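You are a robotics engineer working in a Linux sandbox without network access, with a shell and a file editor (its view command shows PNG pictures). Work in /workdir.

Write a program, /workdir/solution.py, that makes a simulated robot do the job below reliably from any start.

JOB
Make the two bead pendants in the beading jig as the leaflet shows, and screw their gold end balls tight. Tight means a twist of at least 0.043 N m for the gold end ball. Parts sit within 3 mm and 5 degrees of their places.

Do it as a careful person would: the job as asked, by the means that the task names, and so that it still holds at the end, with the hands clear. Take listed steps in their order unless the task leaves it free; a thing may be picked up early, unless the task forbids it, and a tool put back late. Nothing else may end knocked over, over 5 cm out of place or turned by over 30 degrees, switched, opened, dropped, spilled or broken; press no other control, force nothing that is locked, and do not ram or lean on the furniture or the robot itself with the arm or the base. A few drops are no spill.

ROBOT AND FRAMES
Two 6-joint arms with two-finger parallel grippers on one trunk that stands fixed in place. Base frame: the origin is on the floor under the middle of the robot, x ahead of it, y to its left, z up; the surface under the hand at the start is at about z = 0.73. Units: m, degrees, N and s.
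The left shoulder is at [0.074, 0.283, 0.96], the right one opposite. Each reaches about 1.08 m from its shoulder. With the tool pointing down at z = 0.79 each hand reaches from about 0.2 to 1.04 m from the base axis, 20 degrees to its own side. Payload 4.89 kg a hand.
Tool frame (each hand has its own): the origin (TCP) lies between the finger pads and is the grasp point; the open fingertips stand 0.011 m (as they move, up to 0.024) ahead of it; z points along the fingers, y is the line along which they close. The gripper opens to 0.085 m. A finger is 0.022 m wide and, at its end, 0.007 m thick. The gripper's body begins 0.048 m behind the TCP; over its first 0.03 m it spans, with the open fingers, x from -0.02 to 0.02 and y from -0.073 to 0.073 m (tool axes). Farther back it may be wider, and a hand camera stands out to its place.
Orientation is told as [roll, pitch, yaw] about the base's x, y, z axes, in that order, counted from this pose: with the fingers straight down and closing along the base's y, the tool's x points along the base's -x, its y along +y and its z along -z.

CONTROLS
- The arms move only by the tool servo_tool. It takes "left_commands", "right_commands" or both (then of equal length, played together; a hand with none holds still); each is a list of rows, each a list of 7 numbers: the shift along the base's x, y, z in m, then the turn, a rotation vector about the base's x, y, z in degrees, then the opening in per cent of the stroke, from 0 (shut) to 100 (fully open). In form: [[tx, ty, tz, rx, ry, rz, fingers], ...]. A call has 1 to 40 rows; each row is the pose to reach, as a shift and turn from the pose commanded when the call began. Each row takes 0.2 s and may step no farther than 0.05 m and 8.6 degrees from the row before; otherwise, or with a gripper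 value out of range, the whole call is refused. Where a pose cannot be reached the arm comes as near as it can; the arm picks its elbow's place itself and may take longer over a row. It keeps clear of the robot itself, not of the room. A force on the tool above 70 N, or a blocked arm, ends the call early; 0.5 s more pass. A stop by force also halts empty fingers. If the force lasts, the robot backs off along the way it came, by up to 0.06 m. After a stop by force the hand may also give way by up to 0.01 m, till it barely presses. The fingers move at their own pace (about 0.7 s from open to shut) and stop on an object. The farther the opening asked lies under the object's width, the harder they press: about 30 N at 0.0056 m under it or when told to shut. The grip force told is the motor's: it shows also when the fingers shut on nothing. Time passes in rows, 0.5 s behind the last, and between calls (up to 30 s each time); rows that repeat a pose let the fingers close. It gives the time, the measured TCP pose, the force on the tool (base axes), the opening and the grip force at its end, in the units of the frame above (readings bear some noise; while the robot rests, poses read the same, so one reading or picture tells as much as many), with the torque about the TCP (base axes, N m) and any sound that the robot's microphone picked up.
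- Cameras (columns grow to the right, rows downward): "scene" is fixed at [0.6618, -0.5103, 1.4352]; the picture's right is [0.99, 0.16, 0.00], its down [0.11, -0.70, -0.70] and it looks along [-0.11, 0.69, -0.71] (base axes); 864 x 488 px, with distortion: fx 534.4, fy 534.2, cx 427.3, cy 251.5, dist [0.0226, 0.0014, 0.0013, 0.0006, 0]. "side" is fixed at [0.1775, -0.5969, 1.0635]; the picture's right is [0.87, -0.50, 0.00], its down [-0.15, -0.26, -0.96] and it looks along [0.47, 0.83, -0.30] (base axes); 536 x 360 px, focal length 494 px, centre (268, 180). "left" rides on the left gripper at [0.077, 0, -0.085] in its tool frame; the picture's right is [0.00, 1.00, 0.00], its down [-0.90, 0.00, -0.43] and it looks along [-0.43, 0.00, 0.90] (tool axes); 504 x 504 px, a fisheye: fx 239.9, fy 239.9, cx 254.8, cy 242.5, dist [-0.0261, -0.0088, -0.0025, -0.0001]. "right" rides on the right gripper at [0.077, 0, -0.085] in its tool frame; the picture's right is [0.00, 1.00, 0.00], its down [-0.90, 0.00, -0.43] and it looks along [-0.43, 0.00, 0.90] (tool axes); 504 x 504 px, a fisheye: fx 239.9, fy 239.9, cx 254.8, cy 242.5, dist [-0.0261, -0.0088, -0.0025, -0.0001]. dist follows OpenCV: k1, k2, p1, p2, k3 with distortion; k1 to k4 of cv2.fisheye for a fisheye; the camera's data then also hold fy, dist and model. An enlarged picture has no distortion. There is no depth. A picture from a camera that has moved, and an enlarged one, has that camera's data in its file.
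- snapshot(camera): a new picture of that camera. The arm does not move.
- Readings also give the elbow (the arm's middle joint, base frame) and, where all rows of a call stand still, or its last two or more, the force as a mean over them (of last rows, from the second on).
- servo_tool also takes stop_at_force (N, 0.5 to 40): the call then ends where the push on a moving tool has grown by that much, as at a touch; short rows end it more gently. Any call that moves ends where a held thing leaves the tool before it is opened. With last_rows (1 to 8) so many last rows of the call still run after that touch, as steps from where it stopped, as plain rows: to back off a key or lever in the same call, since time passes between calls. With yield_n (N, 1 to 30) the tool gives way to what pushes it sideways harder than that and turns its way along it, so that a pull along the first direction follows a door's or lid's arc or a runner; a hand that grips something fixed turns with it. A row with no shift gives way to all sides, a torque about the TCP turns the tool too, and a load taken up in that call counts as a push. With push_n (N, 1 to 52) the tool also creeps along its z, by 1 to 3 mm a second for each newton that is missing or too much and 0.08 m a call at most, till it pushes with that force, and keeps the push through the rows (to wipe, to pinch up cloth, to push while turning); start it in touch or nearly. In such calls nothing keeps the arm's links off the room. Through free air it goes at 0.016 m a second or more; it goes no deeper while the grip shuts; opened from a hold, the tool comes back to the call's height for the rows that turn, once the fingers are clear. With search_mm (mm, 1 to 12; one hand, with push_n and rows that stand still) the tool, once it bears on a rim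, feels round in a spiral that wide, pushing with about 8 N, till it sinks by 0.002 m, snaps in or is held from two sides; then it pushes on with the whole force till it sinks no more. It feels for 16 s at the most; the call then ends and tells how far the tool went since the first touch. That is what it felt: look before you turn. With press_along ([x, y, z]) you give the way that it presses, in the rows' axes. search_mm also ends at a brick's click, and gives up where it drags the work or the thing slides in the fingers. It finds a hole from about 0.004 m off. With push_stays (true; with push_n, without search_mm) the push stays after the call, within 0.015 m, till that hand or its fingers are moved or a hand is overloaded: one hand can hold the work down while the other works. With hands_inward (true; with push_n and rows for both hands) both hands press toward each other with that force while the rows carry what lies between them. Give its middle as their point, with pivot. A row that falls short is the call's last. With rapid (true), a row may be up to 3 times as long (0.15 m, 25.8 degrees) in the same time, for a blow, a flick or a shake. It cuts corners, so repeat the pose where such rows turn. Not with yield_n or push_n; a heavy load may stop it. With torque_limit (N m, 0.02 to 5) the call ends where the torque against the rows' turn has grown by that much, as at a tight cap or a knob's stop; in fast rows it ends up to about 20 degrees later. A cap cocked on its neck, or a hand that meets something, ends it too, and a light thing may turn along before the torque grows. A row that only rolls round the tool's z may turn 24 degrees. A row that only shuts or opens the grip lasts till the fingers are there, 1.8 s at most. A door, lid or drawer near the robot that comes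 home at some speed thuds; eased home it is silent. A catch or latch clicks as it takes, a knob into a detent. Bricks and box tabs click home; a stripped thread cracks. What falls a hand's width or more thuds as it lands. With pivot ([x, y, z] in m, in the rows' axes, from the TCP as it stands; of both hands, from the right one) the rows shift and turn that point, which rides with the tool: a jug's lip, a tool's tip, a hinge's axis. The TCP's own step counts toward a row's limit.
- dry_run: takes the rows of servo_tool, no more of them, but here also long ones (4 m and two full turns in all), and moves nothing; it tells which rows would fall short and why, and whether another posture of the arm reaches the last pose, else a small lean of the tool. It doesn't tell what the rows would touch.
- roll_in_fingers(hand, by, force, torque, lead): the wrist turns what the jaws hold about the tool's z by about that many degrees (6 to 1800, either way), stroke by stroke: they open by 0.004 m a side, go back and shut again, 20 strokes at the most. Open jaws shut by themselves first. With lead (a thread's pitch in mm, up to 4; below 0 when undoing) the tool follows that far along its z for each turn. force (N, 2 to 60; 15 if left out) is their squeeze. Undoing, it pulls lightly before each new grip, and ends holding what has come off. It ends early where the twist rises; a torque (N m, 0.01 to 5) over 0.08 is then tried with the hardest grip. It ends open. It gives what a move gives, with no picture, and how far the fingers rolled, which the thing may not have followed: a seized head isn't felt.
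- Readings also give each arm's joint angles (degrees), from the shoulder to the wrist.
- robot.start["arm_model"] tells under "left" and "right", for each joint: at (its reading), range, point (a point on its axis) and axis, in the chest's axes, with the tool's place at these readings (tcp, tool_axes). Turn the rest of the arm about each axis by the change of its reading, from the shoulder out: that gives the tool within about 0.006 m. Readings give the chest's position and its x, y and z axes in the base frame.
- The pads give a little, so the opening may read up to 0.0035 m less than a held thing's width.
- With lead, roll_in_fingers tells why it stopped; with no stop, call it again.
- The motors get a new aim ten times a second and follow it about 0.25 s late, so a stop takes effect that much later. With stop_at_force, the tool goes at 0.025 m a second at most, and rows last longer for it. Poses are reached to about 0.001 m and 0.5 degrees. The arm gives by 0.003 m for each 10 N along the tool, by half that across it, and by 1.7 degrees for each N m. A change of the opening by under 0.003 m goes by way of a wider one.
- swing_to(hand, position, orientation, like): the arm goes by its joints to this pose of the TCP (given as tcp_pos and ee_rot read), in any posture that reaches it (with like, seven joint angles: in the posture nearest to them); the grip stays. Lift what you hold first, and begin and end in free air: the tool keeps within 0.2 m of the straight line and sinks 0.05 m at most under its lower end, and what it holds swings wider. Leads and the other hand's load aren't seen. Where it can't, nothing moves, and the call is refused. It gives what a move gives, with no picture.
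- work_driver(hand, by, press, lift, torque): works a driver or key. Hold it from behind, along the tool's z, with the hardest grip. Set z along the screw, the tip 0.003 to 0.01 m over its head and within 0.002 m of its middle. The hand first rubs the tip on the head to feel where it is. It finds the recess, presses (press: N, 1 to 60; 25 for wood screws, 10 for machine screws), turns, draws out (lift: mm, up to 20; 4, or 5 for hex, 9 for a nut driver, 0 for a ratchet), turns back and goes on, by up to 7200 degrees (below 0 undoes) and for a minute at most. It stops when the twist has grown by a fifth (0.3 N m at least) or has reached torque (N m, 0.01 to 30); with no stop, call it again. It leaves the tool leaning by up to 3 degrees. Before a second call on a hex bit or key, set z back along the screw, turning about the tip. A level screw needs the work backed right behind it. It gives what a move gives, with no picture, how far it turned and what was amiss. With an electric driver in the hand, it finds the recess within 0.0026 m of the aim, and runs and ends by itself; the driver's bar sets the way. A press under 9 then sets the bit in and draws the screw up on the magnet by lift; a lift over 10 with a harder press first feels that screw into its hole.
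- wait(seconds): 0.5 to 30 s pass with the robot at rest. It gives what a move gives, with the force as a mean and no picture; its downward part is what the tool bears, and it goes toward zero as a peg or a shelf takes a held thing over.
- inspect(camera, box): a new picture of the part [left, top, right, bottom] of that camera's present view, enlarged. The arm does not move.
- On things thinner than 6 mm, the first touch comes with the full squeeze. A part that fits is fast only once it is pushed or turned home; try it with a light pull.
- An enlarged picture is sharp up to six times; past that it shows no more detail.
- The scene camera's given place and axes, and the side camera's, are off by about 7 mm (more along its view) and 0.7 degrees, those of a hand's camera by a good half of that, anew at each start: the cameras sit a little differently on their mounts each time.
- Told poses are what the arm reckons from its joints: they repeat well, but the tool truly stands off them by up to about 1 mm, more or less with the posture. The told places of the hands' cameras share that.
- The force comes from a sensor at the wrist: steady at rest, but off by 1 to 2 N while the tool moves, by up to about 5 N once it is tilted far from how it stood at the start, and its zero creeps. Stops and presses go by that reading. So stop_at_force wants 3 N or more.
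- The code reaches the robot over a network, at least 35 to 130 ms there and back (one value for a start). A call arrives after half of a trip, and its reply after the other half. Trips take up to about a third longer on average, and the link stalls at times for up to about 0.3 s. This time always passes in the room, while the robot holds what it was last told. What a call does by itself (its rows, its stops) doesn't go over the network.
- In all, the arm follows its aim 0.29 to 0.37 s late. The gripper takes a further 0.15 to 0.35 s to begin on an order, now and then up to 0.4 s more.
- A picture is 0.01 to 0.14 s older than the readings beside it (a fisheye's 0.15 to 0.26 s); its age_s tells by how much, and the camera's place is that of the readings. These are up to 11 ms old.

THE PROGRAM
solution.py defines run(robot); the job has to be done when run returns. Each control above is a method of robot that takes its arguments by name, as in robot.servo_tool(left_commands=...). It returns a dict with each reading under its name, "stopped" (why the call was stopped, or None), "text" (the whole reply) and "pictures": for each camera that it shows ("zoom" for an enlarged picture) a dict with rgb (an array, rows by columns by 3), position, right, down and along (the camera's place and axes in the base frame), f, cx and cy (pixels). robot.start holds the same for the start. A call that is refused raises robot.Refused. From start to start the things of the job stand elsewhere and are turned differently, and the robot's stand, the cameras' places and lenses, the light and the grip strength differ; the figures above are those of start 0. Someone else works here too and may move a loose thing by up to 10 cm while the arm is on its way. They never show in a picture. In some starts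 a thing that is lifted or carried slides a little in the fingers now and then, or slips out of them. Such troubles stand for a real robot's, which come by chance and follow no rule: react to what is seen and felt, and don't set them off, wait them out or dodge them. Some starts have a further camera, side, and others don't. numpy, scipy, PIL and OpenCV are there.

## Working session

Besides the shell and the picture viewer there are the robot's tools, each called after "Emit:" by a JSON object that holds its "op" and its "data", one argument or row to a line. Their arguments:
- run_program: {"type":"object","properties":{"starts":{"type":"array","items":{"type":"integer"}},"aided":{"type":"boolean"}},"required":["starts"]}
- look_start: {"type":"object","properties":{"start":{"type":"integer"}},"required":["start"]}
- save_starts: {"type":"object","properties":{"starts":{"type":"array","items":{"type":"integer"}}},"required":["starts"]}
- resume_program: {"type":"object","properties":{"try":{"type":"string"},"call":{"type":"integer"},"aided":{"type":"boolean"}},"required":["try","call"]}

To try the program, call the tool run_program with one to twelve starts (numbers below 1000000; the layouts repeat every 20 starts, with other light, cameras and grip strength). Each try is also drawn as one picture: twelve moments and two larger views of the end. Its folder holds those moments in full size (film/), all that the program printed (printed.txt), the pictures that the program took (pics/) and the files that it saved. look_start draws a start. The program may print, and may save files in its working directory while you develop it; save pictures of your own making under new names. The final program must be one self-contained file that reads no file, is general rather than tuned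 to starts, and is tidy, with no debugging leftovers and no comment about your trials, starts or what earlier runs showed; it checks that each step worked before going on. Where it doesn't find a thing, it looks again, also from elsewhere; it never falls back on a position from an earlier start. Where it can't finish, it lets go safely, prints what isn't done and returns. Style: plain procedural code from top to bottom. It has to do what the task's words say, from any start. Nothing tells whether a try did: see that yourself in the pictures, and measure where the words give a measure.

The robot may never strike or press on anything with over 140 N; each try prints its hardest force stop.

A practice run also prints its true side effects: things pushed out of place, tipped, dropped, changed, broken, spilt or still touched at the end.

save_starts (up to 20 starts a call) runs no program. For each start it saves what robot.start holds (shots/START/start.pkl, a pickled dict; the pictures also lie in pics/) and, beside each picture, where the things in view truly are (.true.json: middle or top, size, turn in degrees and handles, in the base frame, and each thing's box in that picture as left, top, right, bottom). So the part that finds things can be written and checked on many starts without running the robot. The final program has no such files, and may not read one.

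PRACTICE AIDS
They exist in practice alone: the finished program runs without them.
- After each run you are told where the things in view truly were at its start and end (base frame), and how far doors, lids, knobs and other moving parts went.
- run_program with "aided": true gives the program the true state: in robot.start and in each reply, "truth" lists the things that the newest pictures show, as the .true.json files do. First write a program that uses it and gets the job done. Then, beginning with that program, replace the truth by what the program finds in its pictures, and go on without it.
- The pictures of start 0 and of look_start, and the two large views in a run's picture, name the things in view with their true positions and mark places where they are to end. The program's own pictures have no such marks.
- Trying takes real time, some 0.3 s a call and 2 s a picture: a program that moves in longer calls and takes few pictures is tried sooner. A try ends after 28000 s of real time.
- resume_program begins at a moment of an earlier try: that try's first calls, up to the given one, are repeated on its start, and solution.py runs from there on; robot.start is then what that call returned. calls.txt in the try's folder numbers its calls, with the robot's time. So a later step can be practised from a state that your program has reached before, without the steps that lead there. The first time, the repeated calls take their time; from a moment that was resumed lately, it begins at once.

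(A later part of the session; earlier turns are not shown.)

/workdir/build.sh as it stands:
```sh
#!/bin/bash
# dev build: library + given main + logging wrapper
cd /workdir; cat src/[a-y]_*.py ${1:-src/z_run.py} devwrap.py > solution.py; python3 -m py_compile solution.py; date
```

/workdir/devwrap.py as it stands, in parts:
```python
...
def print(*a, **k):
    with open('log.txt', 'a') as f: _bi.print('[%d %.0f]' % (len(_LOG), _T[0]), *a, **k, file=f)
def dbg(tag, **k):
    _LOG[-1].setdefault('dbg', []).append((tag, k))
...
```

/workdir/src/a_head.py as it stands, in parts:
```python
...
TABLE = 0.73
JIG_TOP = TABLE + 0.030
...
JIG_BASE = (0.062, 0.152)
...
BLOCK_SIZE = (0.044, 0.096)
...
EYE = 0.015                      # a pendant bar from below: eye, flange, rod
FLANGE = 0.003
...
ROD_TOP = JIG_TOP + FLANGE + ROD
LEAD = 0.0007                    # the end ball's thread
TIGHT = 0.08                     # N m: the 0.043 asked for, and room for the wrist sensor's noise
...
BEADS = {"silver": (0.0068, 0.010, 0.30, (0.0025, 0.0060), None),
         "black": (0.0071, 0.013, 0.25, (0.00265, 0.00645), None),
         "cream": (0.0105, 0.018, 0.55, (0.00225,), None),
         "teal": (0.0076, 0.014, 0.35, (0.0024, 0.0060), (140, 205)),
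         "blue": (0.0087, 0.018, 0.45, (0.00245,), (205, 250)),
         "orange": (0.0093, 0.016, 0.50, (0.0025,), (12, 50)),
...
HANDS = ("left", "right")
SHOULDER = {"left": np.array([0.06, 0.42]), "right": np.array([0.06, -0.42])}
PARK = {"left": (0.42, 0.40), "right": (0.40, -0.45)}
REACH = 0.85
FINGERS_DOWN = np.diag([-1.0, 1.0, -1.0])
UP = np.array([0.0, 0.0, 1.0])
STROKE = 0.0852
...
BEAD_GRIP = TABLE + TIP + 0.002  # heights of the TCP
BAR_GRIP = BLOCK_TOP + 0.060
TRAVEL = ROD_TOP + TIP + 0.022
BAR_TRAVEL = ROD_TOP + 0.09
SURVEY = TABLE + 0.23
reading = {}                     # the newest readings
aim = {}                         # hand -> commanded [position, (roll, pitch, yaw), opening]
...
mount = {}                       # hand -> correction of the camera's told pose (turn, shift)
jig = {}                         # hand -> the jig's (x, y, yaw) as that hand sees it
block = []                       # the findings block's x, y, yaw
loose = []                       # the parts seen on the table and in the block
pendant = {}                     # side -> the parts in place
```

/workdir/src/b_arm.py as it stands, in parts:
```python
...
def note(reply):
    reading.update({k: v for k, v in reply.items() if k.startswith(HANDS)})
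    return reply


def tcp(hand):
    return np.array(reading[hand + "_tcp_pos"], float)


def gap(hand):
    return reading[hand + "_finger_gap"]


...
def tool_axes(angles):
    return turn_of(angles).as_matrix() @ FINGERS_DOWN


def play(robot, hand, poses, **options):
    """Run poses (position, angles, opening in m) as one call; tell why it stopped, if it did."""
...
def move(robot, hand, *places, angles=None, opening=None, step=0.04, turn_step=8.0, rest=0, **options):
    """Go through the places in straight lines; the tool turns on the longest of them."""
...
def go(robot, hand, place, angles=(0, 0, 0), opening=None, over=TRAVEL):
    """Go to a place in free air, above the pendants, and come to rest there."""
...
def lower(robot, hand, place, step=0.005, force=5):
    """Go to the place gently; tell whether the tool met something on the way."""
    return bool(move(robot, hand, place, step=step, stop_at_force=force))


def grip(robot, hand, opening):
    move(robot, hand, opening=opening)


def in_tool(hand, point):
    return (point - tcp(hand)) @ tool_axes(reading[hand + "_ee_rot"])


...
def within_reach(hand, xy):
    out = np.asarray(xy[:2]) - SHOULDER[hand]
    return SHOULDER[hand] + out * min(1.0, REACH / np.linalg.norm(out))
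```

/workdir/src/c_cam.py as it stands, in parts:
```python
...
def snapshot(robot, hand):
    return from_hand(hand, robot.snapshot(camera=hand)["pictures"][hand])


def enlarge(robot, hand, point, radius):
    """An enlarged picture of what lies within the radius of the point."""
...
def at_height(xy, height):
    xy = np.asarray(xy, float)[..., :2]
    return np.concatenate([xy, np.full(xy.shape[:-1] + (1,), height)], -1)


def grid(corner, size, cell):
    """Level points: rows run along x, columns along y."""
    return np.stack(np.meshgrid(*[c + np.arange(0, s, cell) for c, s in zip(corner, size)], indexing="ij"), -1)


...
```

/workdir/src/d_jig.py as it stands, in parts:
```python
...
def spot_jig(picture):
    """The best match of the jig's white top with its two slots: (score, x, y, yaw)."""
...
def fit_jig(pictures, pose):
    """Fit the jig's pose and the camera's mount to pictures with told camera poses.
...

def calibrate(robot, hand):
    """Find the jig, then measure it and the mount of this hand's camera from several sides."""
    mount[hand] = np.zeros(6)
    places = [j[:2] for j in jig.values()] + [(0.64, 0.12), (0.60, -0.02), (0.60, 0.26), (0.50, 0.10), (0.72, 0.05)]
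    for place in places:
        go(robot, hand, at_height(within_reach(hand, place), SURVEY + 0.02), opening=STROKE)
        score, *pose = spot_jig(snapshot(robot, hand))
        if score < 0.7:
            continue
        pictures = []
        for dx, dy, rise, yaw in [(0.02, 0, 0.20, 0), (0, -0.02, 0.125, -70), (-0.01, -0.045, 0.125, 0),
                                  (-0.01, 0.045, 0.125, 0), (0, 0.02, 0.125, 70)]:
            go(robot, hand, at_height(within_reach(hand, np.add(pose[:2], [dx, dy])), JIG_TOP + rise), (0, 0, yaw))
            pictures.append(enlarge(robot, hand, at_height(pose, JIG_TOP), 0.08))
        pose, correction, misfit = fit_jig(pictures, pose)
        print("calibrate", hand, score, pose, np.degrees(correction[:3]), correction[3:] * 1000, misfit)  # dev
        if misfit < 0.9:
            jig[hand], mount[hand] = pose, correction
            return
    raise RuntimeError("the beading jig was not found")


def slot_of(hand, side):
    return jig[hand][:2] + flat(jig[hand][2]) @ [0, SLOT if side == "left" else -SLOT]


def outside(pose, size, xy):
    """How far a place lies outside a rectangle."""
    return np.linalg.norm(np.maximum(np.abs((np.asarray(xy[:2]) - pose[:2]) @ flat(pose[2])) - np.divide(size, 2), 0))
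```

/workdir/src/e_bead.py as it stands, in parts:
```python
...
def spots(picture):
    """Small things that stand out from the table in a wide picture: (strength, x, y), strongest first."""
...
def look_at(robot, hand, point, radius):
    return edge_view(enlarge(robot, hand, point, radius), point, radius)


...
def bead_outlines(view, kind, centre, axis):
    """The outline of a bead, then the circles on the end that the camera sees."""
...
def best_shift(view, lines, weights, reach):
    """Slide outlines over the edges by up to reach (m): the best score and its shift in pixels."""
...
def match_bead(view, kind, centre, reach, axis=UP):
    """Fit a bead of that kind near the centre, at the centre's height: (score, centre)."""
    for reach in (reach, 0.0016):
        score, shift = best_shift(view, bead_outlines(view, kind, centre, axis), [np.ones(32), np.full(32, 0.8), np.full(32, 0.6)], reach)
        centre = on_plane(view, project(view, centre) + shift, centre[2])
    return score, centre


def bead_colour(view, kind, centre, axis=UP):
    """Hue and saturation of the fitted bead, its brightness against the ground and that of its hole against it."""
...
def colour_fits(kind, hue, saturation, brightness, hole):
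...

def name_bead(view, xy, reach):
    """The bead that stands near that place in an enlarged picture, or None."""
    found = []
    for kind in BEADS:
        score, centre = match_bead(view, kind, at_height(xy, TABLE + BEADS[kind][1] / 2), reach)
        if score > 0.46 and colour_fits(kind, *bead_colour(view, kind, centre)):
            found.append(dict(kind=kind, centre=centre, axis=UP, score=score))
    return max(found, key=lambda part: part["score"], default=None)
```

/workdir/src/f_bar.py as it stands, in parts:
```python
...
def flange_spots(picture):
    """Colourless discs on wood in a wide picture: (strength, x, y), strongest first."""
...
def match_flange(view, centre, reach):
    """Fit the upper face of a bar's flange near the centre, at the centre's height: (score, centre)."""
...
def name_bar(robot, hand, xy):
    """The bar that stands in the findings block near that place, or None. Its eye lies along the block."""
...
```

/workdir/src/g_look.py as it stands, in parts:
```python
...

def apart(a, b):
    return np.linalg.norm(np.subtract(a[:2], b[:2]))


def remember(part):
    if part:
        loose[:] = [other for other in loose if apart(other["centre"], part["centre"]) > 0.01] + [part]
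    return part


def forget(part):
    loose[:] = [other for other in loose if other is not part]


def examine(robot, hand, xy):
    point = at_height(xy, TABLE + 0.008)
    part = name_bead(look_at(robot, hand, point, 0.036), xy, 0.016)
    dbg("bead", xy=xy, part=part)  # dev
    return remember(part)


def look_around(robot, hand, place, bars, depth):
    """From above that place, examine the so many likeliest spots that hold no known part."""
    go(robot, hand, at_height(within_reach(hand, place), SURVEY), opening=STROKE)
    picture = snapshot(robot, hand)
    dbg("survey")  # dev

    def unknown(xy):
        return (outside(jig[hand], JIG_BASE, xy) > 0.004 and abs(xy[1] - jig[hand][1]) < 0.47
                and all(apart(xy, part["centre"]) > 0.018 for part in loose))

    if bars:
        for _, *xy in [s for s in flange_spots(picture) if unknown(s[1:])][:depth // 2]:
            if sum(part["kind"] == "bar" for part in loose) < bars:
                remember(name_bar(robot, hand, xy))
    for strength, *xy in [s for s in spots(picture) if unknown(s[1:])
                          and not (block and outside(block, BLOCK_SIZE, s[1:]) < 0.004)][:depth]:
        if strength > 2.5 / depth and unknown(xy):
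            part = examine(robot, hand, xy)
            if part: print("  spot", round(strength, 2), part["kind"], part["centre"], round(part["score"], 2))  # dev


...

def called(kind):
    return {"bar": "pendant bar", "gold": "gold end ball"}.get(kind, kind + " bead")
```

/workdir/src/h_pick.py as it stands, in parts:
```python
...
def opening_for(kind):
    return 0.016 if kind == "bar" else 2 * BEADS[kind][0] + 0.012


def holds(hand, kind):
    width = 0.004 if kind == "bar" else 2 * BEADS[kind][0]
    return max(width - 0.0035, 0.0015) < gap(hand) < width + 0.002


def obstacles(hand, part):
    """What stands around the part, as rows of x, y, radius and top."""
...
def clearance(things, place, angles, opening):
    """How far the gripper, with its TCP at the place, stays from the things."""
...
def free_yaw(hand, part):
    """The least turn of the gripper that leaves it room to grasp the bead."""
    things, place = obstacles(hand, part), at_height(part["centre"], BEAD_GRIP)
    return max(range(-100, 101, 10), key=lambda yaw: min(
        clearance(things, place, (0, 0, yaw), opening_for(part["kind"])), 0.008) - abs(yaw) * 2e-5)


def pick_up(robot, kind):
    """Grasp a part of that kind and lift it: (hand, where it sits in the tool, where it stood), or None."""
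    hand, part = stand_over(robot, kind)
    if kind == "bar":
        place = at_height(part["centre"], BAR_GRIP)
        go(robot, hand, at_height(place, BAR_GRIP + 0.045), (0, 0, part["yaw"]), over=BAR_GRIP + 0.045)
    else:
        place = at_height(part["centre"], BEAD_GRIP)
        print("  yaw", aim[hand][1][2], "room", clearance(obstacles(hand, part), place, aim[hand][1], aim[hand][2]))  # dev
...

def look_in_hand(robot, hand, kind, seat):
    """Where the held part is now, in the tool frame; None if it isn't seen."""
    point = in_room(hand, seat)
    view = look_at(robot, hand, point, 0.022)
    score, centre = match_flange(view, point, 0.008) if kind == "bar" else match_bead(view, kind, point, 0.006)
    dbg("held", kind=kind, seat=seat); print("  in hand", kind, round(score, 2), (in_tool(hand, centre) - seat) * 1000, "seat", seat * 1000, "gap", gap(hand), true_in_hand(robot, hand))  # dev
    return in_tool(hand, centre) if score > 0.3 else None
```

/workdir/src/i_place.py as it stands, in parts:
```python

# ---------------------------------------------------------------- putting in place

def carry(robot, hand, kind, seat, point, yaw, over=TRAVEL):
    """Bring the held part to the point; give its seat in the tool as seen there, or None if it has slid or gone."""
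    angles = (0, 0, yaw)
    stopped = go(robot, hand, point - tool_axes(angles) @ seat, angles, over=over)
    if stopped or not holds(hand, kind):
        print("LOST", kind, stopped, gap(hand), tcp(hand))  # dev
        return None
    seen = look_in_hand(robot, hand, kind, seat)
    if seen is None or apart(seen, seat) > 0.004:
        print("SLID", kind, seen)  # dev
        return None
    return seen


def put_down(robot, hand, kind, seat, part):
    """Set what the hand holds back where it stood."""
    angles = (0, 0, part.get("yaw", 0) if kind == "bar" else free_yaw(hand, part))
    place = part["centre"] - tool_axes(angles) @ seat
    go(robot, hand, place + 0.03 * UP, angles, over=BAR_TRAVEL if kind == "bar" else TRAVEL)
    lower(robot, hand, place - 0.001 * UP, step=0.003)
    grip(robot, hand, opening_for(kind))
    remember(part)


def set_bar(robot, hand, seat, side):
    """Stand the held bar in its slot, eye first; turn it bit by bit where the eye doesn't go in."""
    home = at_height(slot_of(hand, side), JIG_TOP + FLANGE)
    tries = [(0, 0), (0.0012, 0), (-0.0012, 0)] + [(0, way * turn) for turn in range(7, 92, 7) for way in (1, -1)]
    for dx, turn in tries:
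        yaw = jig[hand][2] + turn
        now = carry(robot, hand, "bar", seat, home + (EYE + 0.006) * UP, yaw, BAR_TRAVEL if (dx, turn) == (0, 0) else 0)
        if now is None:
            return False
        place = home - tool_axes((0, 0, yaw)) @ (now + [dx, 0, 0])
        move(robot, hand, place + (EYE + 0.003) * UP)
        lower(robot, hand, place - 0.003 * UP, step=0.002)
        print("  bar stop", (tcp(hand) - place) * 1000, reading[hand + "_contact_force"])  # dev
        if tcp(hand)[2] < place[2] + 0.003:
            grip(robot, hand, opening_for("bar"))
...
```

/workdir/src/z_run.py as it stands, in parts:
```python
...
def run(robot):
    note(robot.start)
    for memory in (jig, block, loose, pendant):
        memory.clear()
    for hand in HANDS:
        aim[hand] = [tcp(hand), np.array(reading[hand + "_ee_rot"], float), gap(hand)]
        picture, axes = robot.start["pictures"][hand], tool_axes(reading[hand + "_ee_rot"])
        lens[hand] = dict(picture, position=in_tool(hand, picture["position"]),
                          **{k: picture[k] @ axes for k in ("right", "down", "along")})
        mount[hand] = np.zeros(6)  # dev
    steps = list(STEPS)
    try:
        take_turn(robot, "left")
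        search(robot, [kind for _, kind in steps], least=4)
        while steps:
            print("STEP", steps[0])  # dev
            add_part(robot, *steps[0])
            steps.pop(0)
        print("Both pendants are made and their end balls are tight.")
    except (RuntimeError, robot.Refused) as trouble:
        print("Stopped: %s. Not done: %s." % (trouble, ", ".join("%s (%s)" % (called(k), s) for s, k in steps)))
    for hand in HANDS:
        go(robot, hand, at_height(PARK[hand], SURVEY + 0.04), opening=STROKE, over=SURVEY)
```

```bash
cd /workdir && cut -c1-190 runs/015_start22/log.txt
```

```text
[1 0] right (0.738, 0.132) 0.756 right hand would fall short: row 14, 15, 16, 17, 18, 19 (row 14: joint 3 at its end (1 is at the shoulder); short by 0.004 m and 0.0 degrees; no clear postur
[2 0] right (0.738, 0.132) 0.881 right hand would fall short: row 13, 14, 15, 16, 17, 18, 19 (row 13: joint 3 at its end (1 is at the shoulder); short by 0.009 m and 0.0 degrees; no clear po
[3 0] right (0.738, 0.132) 0.96 right hand would fall short: row 11, 12, 13, 14, 15, 16, 17, 18, 19 (row 11: joint 3 at its end (1 is at the shoulder); short by 0.009 m and 0.0 degrees; no c
[4 0] right (0.738, 0.132) 1.0 right hand would fall short: row 10, 11, 12, 13, 14, 15, 16, 17, 18, 19 (row 10: joint 3 at its end (1 is at the shoulder); short by 0.012 m and 0.0 degrees; n
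[5 0] right (0.638, 0.232) 0.756 right hand would fall short: row 14, 15, 16, 17, 18, 19 (row 14: joint 3 at its end (1 is at the shoulder); short by 0.004 m and 0.0 degrees; no clear postur
[6 0] right (0.638, 0.232) 0.881 right hand would fall short: row 13, 14, 15, 16, 17, 18, 19 (row 13: joint 3 at its end (1 is at the shoulder); short by 0.009 m and 0.0 degrees; no clear po
[7 0] right (0.638, 0.232) 0.96 right hand would fall short: row 11, 12, 13, 14, 15, 16, 17, 18, 19 (row 11: joint 3 at its end (1 is at the shoulder); short by 0.009 m and 0.0 degrees; no c
[8 0] right (0.638, 0.232) 1.0 right hand would fall short: row 10, 11, 12, 13, 14, 15, 16, 17, 18, 19 (row 10: joint 3 at its end (1 is at the shoulder); short by 0.012 m and 0.0 degrees; n
[9 0] right (0.85, -0.2) 0.756 right hand would fall short: row 14, 15, 16, 17, 18, 19 (row 14: joint 3 at its end (1 is at the shoulder); short by 0.004 m and 0.0 degrees; no clear posture 
[10 0] right (0.85, -0.2) 0.881 right hand would fall short: row 13, 14, 15, 16, 17, 18, 19 (row 13: joint 3 at its end (1 is at the shoulder); short by 0.009 m and 0.0 degrees; no clear pos
[11 0] right (0.85, -0.2) 0.96 right hand would fall short: row 11, 12, 13, 14, 15, 16, 17, 18, 19 (row 11: joint 3 at its end (1 is at the shoulder); short by 0.009 m and 0.0 degrees; no cl
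[12 0] right (0.85, -0.2) 1.0 right hand would fall short: row 10, 11, 12, 13, 14, 15, 16, 17, 18, 19 (row 10: joint 3 at its end (1 is at the shoulder); short by 0.012 m and 0.0 degrees; no
[13 0] left (0.785, -0.174) 0.756 left hand would fall short: row 14, 15, 16, 17, 18, 19 (row 14: joint 3 at its end (1 is at the shoulder); short by 0.004 m and 0.0 degrees; no clear postur
[14 0] left (0.785, -0.174) 0.881 left hand would fall short: row 1, 2, 3, 4, 5, 6, 7, 8, 9, 10, 11, 12, 13, 14, 15, 16, 17, 18, 19 (row 1: the arm would meet the other arm; short by 0.023 m
[15 0] left (0.785, -0.174) 0.96 left hand would fall short: row 11, 12, 13, 14, 15, 16, 17, 18, 19 (row 11: joint 3 at its end (1 is at the shoulder); short by 0.009 m and 0.0 degrees; no c
[16 0] left (0.785, -0.174) 1.0 left hand would fall short: row 10, 11, 12, 13, 14, 15, 16, 17, 18, 19 (row 10: joint 3 at its end (1 is at the shoulder); short by 0.012 m and 0.0 degrees; n
[17 0] left (0.5, -0.3) 0.756 left hand would fall short: row 1, 2, 3, 4, 5, 6, 7, 8, 9, 10, 11, 12, 13, 14, 15, 16, 17, 18, 19 (row 1: the arm would meet the other arm; short by 0.205 m and
[18 0] left (0.5, -0.3) 0.881 left hand would fall short: row 1, 2, 3, 4, 5, 6, 7, 8, 9, 10, 11, 12, 13, 14, 15, 16, 17, 18, 19 (row 1: the arm would meet the other arm; short by 0.198 m and
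[19 0] left (0.5, -0.3) 0.96 left hand would fall short: row 1, 2, 3, 4, 5, 6, 7, 8, 9, 10, 11, 12, 13, 14, 15, 16, 17, 18, 19 (row 1: the arm would meet the other arm; short by 0.188 m and 
[20 0] left (0.5, -0.3) 1.0 left hand would fall short: row 1, 2, 3, 4, 5, 6, 7, 8, 9, 10, 11, 12, 13, 14, 15, 16, 17, 18, 19 (row 1: the arm would meet the other arm; short by 0.193 m and 0
[21 0] left (0.85, 0.3) 0.756 left hand would fall short: row 14, 15, 16, 17, 18, 19 (row 14: joint 3 at its end (1 is at the shoulder); short by 0.004 m and 0.0 degrees; no clear posture re
[22 0] left (0.85, 0.3) 0.881 left hand would fall short: row 13, 14, 15, 16, 17, 18, 19 (row 13: joint 3 at its end (1 is at the shoulder); short by 0.009 m and 0.0 degrees; no clear postur
[23 0] left (0.85, 0.3) 0.96 left hand would fall short: row 11, 12, 13, 14, 15, 16, 17, 18, 19 (row 11: joint 3 at its end (1 is at the shoulder); short by 0.009 m and 0.0 degrees; no clear
[24 0] left (0.85, 0.3) 1.0 left hand would fall short: row 10, 11, 12, 13, 14, 15, 16, 17, 18, 19 (row 10: joint 3 at its end (1 is at the shoulder); short by 0.012 m and 0.0 degrees; no cl
```

```bash
cd /workdir && python3 - <<'EOF'
def sub(f,a,b):
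    s=open(f).read(); assert s.count(a)==1,(f,a,s.count(a)); open(f,'w').write(s.replace(a,b))
def between(f,a,b,new):
    s=open(f).read(); i=s.index(a); j=s.index(b) if b else len(s); open(f,'w').write(s[:i]+new+s[j:])
sub('src/a_head.py','REACH = 0.85','REACH = 0.87')
sub('src/a_head.py','BAR_TRAVEL = ROD_TOP + 0.09','BAR_TRAVEL = ROD_TOP + 0.125')
between('src/d_jig.py','def calibrate','def slot_of','''def calibrate(robot, hand):
    """Find the jig, then measure it and the mount of this hand's camera from several sides."""
    mount[hand] = np.zeros(6)
    known = [pose[:2] for pose in jig.values()]
    for place in 2 * known or [(0.64, 0.12), (0.60, -0.02), (0.60, 0.26), (0.50, 0.10), (0.72, 0.05)]:
        go(robot, hand, at_height(within_reach(hand, place), SURVEY + 0.02), opening=STROKE)
        score, *pose = spot_jig(snapshot(robot, hand))
        if score < 0.7 or any(apart(pose, xy) > 0.02 for xy in known):
            print("NO JIG", hand, score, pose)  # dev
            continue
        pictures = []
        for dx, dy, rise, yaw in [(0.02, 0, 0.20, 0), (0, -0.02, 0.125, -70), (-0.01, -0.045, 0.125, 0),
                                  (-0.01, 0.045, 0.125, 0), (0, 0.02, 0.125, 70)]:
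            go(robot, hand, at_height(within_reach(hand, np.add(pose[:2], [dx, dy])), JIG_TOP + rise), (0, 0, yaw))
            pictures.append(enlarge(robot, hand, at_height(pose, JIG_TOP), 0.08))
        pose, correction, misfit = fit_jig(pictures, pose)
        print("calibrate", hand, score, pose, np.degrees(correction[:3]), correction[3:] * 1000, misfit)  # dev
        if misfit < 0.9:
            jig[hand], mount[hand] = pose, correction
            return


''')
sub('src/g_look.py','''def apart(a, b):
    return np.linalg.norm(np.subtract(a[:2], b[:2]))


''','')
sub('src/c_cam.py','def grid(','''def apart(a, b):
    return np.linalg.norm(np.subtract(a[:2], b[:2]))


def grid(''')
between('src/e_bead.py','def name_bead',None,'''def name_bead(view, xy, reach):
    """The bead that stands near that place in an enlarged picture, or None."""
    found = []
    for kind in BEADS:
        score, centre = match_bead(view, kind, at_height(xy, TABLE + BEADS[kind][1] / 2), reach)
        hole = bead_outlines(view, kind, centre, UP)[1:2]
        clear = score > (0.44 if kind in ("black", "teal") else 0.55 if hole else 0.62)   # glossy flanks mirror the table
        if (clear and colour_fits(kind, *bead_colour(view, kind, centre))
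                and (not hole or best_shift(view, hole, [np.ones(32)], 0.0004)[0] > 0.33)):
            found.append(dict(kind=kind, centre=centre, axis=UP, score=score))
    return max(found, key=lambda part: part["score"], default=None)
''')
between('src/g_look.py','def look_around','def called','''def look_near(robot, hand, place, radius, bars=0, depth=10):
    """From where the hand is, examine the so many likeliest spots near the place that hold no known part."""
    picture = snapshot(robot, hand)
    dbg("survey")  # dev

    def unknown(xy):
        return (outside(jig[hand], JIG_BASE, xy) > 0.004 and apart(xy, place) < radius
                and (abs(xy[1] - jig[hand][1]) < 0.33 or apart(xy, place) < 0.13)
                and all(apart(xy, part["centre"]) > 0.016 for part in loose))

    if bars:
        for _, *xy in [s for s in flange_spots(picture) if unknown(s[1:])][:depth // 2]:
            if sum(part["kind"] == "bar" for part in loose) < bars:
                remember(name_bar(robot, hand, xy))
    for strength, *xy in [s for s in spots(picture) if unknown(s[1:])
                          and not (block and outside(block, BLOCK_SIZE, s[1:]) < 0.004)][:depth]:
        if strength > 2.5 / depth and unknown(xy):
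            part = examine(robot, hand, xy)
            if part: print("  spot", round(strength, 2), part["kind"], part["centre"], round(part["score"], 2))  # dev


def look_around(robot, place, bars=0, depth=10):
    """Look over the table from high above that place."""
    hand = take_turn(robot, "right" if place[1] < jig["left"][1] - 0.25 and "right" in jig else "left")
    go(robot, hand, at_height(within_reach(hand, place), SURVEY), opening=STROKE)
    look_near(robot, hand, place, 0.5, bars, depth)


def park(robot, hand):
    if apart(aim[hand][0], PARK[hand]) > 0.01:
        go(robot, hand, at_height(PARK[hand], SURVEY + 0.04), opening=STROKE, over=SURVEY)


def take_turn(robot, hand):
    """Make room for this hand."""
    park(robot, HANDS[hand == "left"])
    return hand


def hand_for(xy):
    left, right = (apart(xy, SHOULDER[hand]) for hand in HANDS)
    return "right" if left > max(REACH, right) and "right" in jig else "left"


def search(robot, kinds, least=0):
    """Look over the table, ever more closely and from at least so many places, till all these parts are known."""
    def missing():
        return [k for k in kinds if sum(part["kind"] == k for part in loose) < kinds.count(k)]

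    views = [(0.03, 0.16), (0.03, -0.14), (-0.11, -0.14), (-0.11, 0.16),
             (-0.04, 0.27), (-0.2, 0.2), (-0.2, -0.05), (-0.2, -0.3), (0.0, -0.3), (0.06, 0.0), (0.08, 0.3)]
    for n, view in enumerate(views):
        if n >= least and not missing():
            return
        look_around(robot, jig["left"][:2] + view, kinds.count("bar") * ("bar" in missing()), 10 if n < 4 else 24)


def stand_over(robot, kind):
    """Bring a hand above a loose part of that kind and make sure that it is still there: (hand, part)."""
    for _ in range(6):
        search(robot, [kind])
        part = max((p for p in loose if p["kind"] == kind), key=lambda p: p["score"], default=None)
        if part is None:
            break
        xy = part["centre"][:2]
        hand = take_turn(robot, hand_for(xy))
        yaw = part["yaw"] if kind == "bar" else free_yaw(hand, part)
        go(robot, hand, at_height(xy, TRAVEL), (0, 0, yaw), opening_for(kind))
        forget(part)
        part = remember(name_bar(robot, hand, xy)) if kind == "bar" else examine(robot, hand, xy)
        if part and part["kind"] == kind:
            return hand, part
        print("NOT THERE", kind, xy, part)  # dev
        look_again(robot, kind, xy)
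    raise RuntimeError("no %s was found" % called(kind))


def look_again(robot, kind, xy):
    """A part was not where it had been: find out what now stands around that place."""
    if kind == "bar":
        block.clear()
        loose[:] = [part for part in loose if part["kind"] != "bar"]
    look_around(robot, xy, 2 * (kind == "bar"))


''')
between('src/h_pick.py','def pick_up','def look_in_hand','''def pick_up(robot, hand, part):
    """Grasp the part under the hand and lift it: (where it sits in the tool, the part as last seen), or None."""
    kind = part["kind"]
    if kind == "bar":
        place = at_height(part["centre"], BAR_GRIP)
        go(robot, hand, at_height(place, BAR_GRIP + 0.045), (0, 0, part["yaw"]), over=BAR_GRIP + 0.045)
    else:
        look_near(robot, hand, part["centre"], 0.07)
        place = at_height(part["centre"], BEAD_GRIP)
        move(robot, hand, at_height(place, TRAVEL), angles=(0, 0, free_yaw(hand, part)))
        print("  yaw", aim[hand][1][2], "room", clearance(obstacles(hand, part), place, aim[hand][1], aim[hand][2]))  # dev
        blocked = lower(robot, hand, at_height(place, BEAD_GRIP + 0.04))
        forget(part)
        seen = examine(robot, hand, place)
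        if blocked or not seen or seen["kind"] != kind or apart(seen["centre"], place) > 0.004:
            print("LOW LOOK FAILED", blocked, seen)  # dev
            return None
        print("  low look", (seen["centre"] - part["centre"]) * 1000, seen["score"])  # dev
        part, place = seen, at_height(seen["centre"], BEAD_GRIP)
        move(robot, hand, at_height(place, BEAD_GRIP + 0.025))
    forget(part)
    if lower(robot, hand, place) and tcp(hand)[2] > place[2] + 0.002:
        print("BLOCKED", tcp(hand))  # dev
        return None
    grip(robot, hand, 0)
    if not holds(hand, kind):
        print("EMPTY", gap(hand))  # dev
        grip(robot, hand, opening_for(kind))
        return None
    seat = in_tool(hand, part["centre"]) * [1, 0, 1]
    look_in_hand(robot, hand, kind, seat)  # dev
    move(robot, hand, aim[hand][0] + 0.02 * UP, step=0.008)
    return seat, part


''')
open('src/i_place.py','w').write('''

# ---------------------------------------------------------------- putting in place

def carry(robot, hand, kind, seat, point, yaw, over=TRAVEL):
    """Bring the held part to the point; give its seat in the tool as seen there, or None if it has slid or gone."""
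    angles = (0, 0, yaw)
    if not holds(hand, kind) or go(robot, hand, point - tool_axes(angles) @ seat, angles, over=over):
        print("LOST", kind, gap(hand), tcp(hand))  # dev
        return None
    seen = look_in_hand(robot, hand, kind, seat)
    if seen is None or apart(seen, seat) > 0.003 or not holds(hand, kind):
        print("SLID", kind, seen)  # dev
        return None
    return seen


def put_down(robot, hand, seat, part):
    """Set what the hand holds back where it stood."""
    kind = part["kind"]
    angles = (0, 0, part["yaw"] if kind == "bar" else free_yaw(hand, part))
    place = part["centre"] - tool_axes(angles) @ seat
    go(robot, hand, place + 0.06 * UP, angles, over=BAR_TRAVEL if kind == "bar" else TRAVEL)
    lower(robot, hand, place - 0.001 * UP, step=0.003)
    let_go(robot, hand, kind)
    remember(part)


def let_go(robot, hand, kind):
    grip(robot, hand, opening_for(kind))
    move(robot, hand, at_height(aim[hand][0], max(TRAVEL, aim[hand][0][2])), rest=1)


def set_bar(robot, hand, seat, side):
    """Stand the held bar in its slot, eye first; turn it bit by bit where the eye doesn't go in."""
    home = at_height(slot_of(hand, side), JIG_TOP + FLANGE)
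    if carry(robot, hand, "bar", seat, home + 0.055 * UP, jig[hand][2], BAR_TRAVEL) is None:
        return False
    if lower(robot, hand, aim[hand][0] - (0.049 - EYE) * UP):
        return False
    turns = [way * turn for turn in range(7, 92, 7) for way in (-1, 1)]
    for dx, turn in [(0, 0)] + [(0, turn) for turn in turns[:10]] + [(0.0012, 0), (-0.0012, 0)] + [(0, turn) for turn in turns[10:]]:
        yaw = jig[hand][2] + turn
        now = carry(robot, hand, "bar", seat, home + (EYE + 0.006) * UP, yaw, 0)
        if now is None:
            return False
        place = home - tool_axes((0, 0, yaw)) @ (now + [dx, 0, 0])
        move(robot, hand, place + (EYE + 0.003) * UP)
        lower(robot, hand, place - 0.003 * UP, step=0.002)
        print("  bar stop", turn, (tcp(hand) - place) * 1000, reading[hand + "_contact_force"])  # dev
        if tcp(hand)[2] < place[2] + 0.004:
            let_go(robot, hand, "bar")
            return True
        move(robot, hand, place + (EYE + 0.006) * UP)
    return False


def over_rod(robot, hand, kind, seat, side, nudge=(0, 0)):
    """Hold the bead just above the rod's tip: the TCP's place at which its underside is level with the tip."""
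    tip = at_height(slot_of(hand, side), ROD_TOP + BEADS[kind][1] / 2)
    now = carry(robot, hand, kind, seat, tip + 0.010 * UP, jig[hand][2])
    if now is None:
        return None
    place = tip - tool_axes((0, 0, jig[hand][2])) @ (now + [*nudge, 0])
    move(robot, hand, place + 0.004 * UP)
    return place


def home_of(hand, side, kind):
    """Where the next part of that pendant belongs: a bead's middle, or the upper face of a bar's flange."""
    if kind == "gold":
        return at_height(slot_of(hand, side), ROD_TOP + 0.002)
    below = sum(BEADS[k][1] for k in pendant.get(side, [])[1:])
    return at_height(slot_of(hand, side), JIG_TOP + FLANGE + (0 if kind == "bar" else below + BEADS[kind][1] / 2))


def thread_bead(robot, hand, seat, side, kind):
    """Slide the held bead down the rod; tell whether it came to rest on the ones before."""
    fall = ROD_TOP + BEADS[kind][1] / 2 - home_of(hand, side, kind)[2]
    for nudge in [(0, 0), (0, 0), (0.0015, 0), (-0.0015, 0), (0, 0.0015), (0, -0.0015)]:
        place = over_rod(robot, hand, kind, seat, side, nudge)
        if place is None:
            return False
        rest = place - fall * UP
        if lower(robot, hand, place - min(0.008, fall - 0.002) * UP, step=0.002):
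            print("MISSED", (tcp(hand) - place) * 1000, reading[hand + "_contact_force"])  # dev
            continue
        if not lower(robot, hand, rest + 0.002 * UP, force=8):
            lower(robot, hand, rest - 0.003 * UP, 0.0015, 4)
        print("  bead stop", (tcp(hand) - rest) * 1000, reading[hand + "_contact_force"], gap(hand))  # dev
        rested = holds(hand, kind) and abs(tcp(hand)[2] - rest[2]) < 0.003
        let_go(robot, hand, kind)
        return rested
    return False


def twist(robot, hand):
    """The torque against tightening that the wrist feels at rest."""
    return np.mean([note(robot.wait(seconds=0.5))[hand + "_torque"][2] for _ in range(4)])


def wind(robot, hand, axis, seat, by, sink=0.0, step=22, **options):
    """Turn the grip about the upright axis through that place, sinking on the way."""
    start, yaw = aim[hand][0][2], aim[hand][1][2]
    poses = []
    for share in np.linspace(0, 1, int(abs(by) / step) + 2)[1:]:
        angles = (0, 0, yaw + share * by)
        poses.append((at_height(axis - (tool_axes(angles) @ seat)[:2], start - share * sink), angles, aim[hand][2]))
    return play(robot, hand, poses, **options)


def tighten(robot, hand, axis, seat, zero):
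    """Turn on in small steps, feeling the twist after each; tell whether the ball got tight."""
    for step in range(30):
        wind(robot, hand, axis, seat, -4)
        felt = twist(robot, hand) - zero
        print("    more", round(felt, 3), reading[hand + "_ee_rot"], reading[hand + "_contact_force"])  # dev
        if felt >= TIGHT:
            return True
        if step >= 10 and felt < 0.025:
            break
    return False


def screw_ball(robot, hand, seat, side):
    """Screw the held ball on, stroke by stroke; tell whether it got tight."""
    swing = 310
    axis = slot_of(hand, side)
    place = over_rod(robot, hand, "gold", seat, side)
    if place is None or not lower(robot, hand, place - 0.005 * UP, step=0.001, force=4) or not holds(hand, "gold"):
        print("NO TOUCH")  # dev
        return False
    first = aim[hand][1][2] + reading[hand + "_joint angles"][-1] + swing / 2      # strokes lie within the wrist's range
    seat = at_height(axis - place[:2], 0) @ tool_axes(aim[hand][1])
    print("  ball touch", (tcp(hand) - place) * 1000, reading[hand + "_contact_force"], first, seat * 1000)  # dev
    wind(robot, hand, axis, seat, first - aim[hand][1][2], 0.001)
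    turns, seated, tight, zero = 0.0, False, False, 0.0
    for _ in range(14):
        if seated:
            seated, tight = False, tighten(robot, hand, axis, seat, zero)
        else:
            seated = wind(robot, hand, axis, seat, -swing, LEAD * swing / 360, 10, torque_limit=0.05)
        turns += (first - aim[hand][1][2]) / 360
        print("  stroke", round(turns, 2), reading[hand + "_torque"], tcp(hand), reading[hand + "_contact_force"], gap(hand))  # dev
        if tight:
            break
        grip(robot, hand, opening_for("gold") - 0.004)
        seat = seat * [0, 1, 0]
        wind(robot, hand, axis, seat, first - aim[hand][1][2])
        zero = twist(robot, hand) if seated else 0.0
        grip(robot, hand, 0)
        if not holds(hand, "gold"):
            print("BALL GONE")  # dev
            break
    let_go(robot, hand, "gold")
    return tight and turns > 4


def in_place(robot, hand, side, kind, felt):
    """Look whether the part sits on its pendant; a faint match will do where the hand felt it go home."""
    home = home_of(hand, side, kind)
    if not felt:
        go(robot, hand, at_height(home, TRAVEL), (0, 0, jig[hand][2]), opening_for(kind))
    view = look_at(robot, hand, home, 0.03)
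    score, centre = match_flange(view, home, 0.002) if kind == "bar" else match_bead(view, kind, home, 0.002)
    dbg("placed", kind=kind, home=home); print("  in place", kind, felt, score, (centre - home) * 1000)  # dev
    return score > (0.25 if felt else 0.36) and apart(centre, home) < (0.004 if felt else 0.002)


def add_part(robot, side, kind):
    """Fetch a part and put it in its place; begin anew if it slides in the fingers or gets away."""
    for _ in range(8):
        hand, part = stand_over(robot, kind)
        held = pick_up(robot, hand, part)
        if held is None:
            look_again(robot, kind, part["centre"])
            continue
        seat, part = held
        if kind == "bar":
            felt = set_bar(robot, hand, seat, side)
        elif kind == "gold":
            felt = screw_ball(robot, hand, seat, side)
        else:
            felt = thread_bead(robot, hand, seat, side, kind)
        where = tcp(hand)
        if holds(hand, kind):
            put_down(robot, hand, seat, part)
        elif not in_place(robot, hand, side, kind, felt):
            look_around(robot, where, 2 * (kind == "bar"))
            print("TRUTH", [(t["name"], t["centre"], t["tilt"]) for t in robot.truth if kind in t["name"]])  # dev
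        elif kind == "gold" and not felt:
            raise RuntimeError("the gold end ball would not get tight")
        else:
            pendant.setdefault(side, []).append(kind)
            return
    raise RuntimeError("the %s could not be put in place" % called(kind))
''')
sub('src/z_run.py','''        take_turn(robot, "left")
''','''        for hand in reversed(HANDS):
            calibrate(robot, take_turn(robot, hand))
        if "left" not in jig:
            raise RuntimeError("the beading jig was not found")
''')
sub('src/z_run.py','''        go(robot, hand, at_height(PARK[hand], SURVEY + 0.04), opening=STROKE, over=SURVEY)''','''        park(robot, hand)''')
EOF
./build.sh; python3 -c "
import lib"
```

```text
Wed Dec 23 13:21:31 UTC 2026
```

```bash
cd /workdir && python3 - <<'EOF'
def sub(f,a,b):
    s=open(f).read(); assert s.count(a)==1,(f,a,s.count(a)); open(f,'w').write(s.replace(a,b))
sub('src/z_run.py','for hand in reversed(HANDS):','for hand in HANDS:')
sub('src/z_run.py','''            calibrate(robot, take_turn(robot, hand))
        if "left" not in jig:
            raise RuntimeError("the beading jig was not found")
''','''            calibrate(robot, take_turn(robot, hand))
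            if not jig:
                raise RuntimeError("the beading jig was not found")
''')
sub('src/g_look.py','''    dbg("survey")  # dev

''','''    dbg("survey")  # dev
    eye = picture["position"]
    hidden = [eye[:2] + (slot_of(hand, side) - eye[:2]) * (eye[2] - TABLE - 0.008) / (eye[2] - z)
              for side in pendant for z in np.arange(JIG_TOP, ROD_TOP + 0.01, 0.005)]      # the table behind the pendants

''')
sub('src/g_look.py','''                and all(apart(xy, part["centre"]) > 0.016 for part in loose))''','''                and all(apart(xy, other) > 0.016 for other in hidden + [part["centre"] for part in loose]))''')
EOF
./build.sh
```

```text
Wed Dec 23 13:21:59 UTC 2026
```

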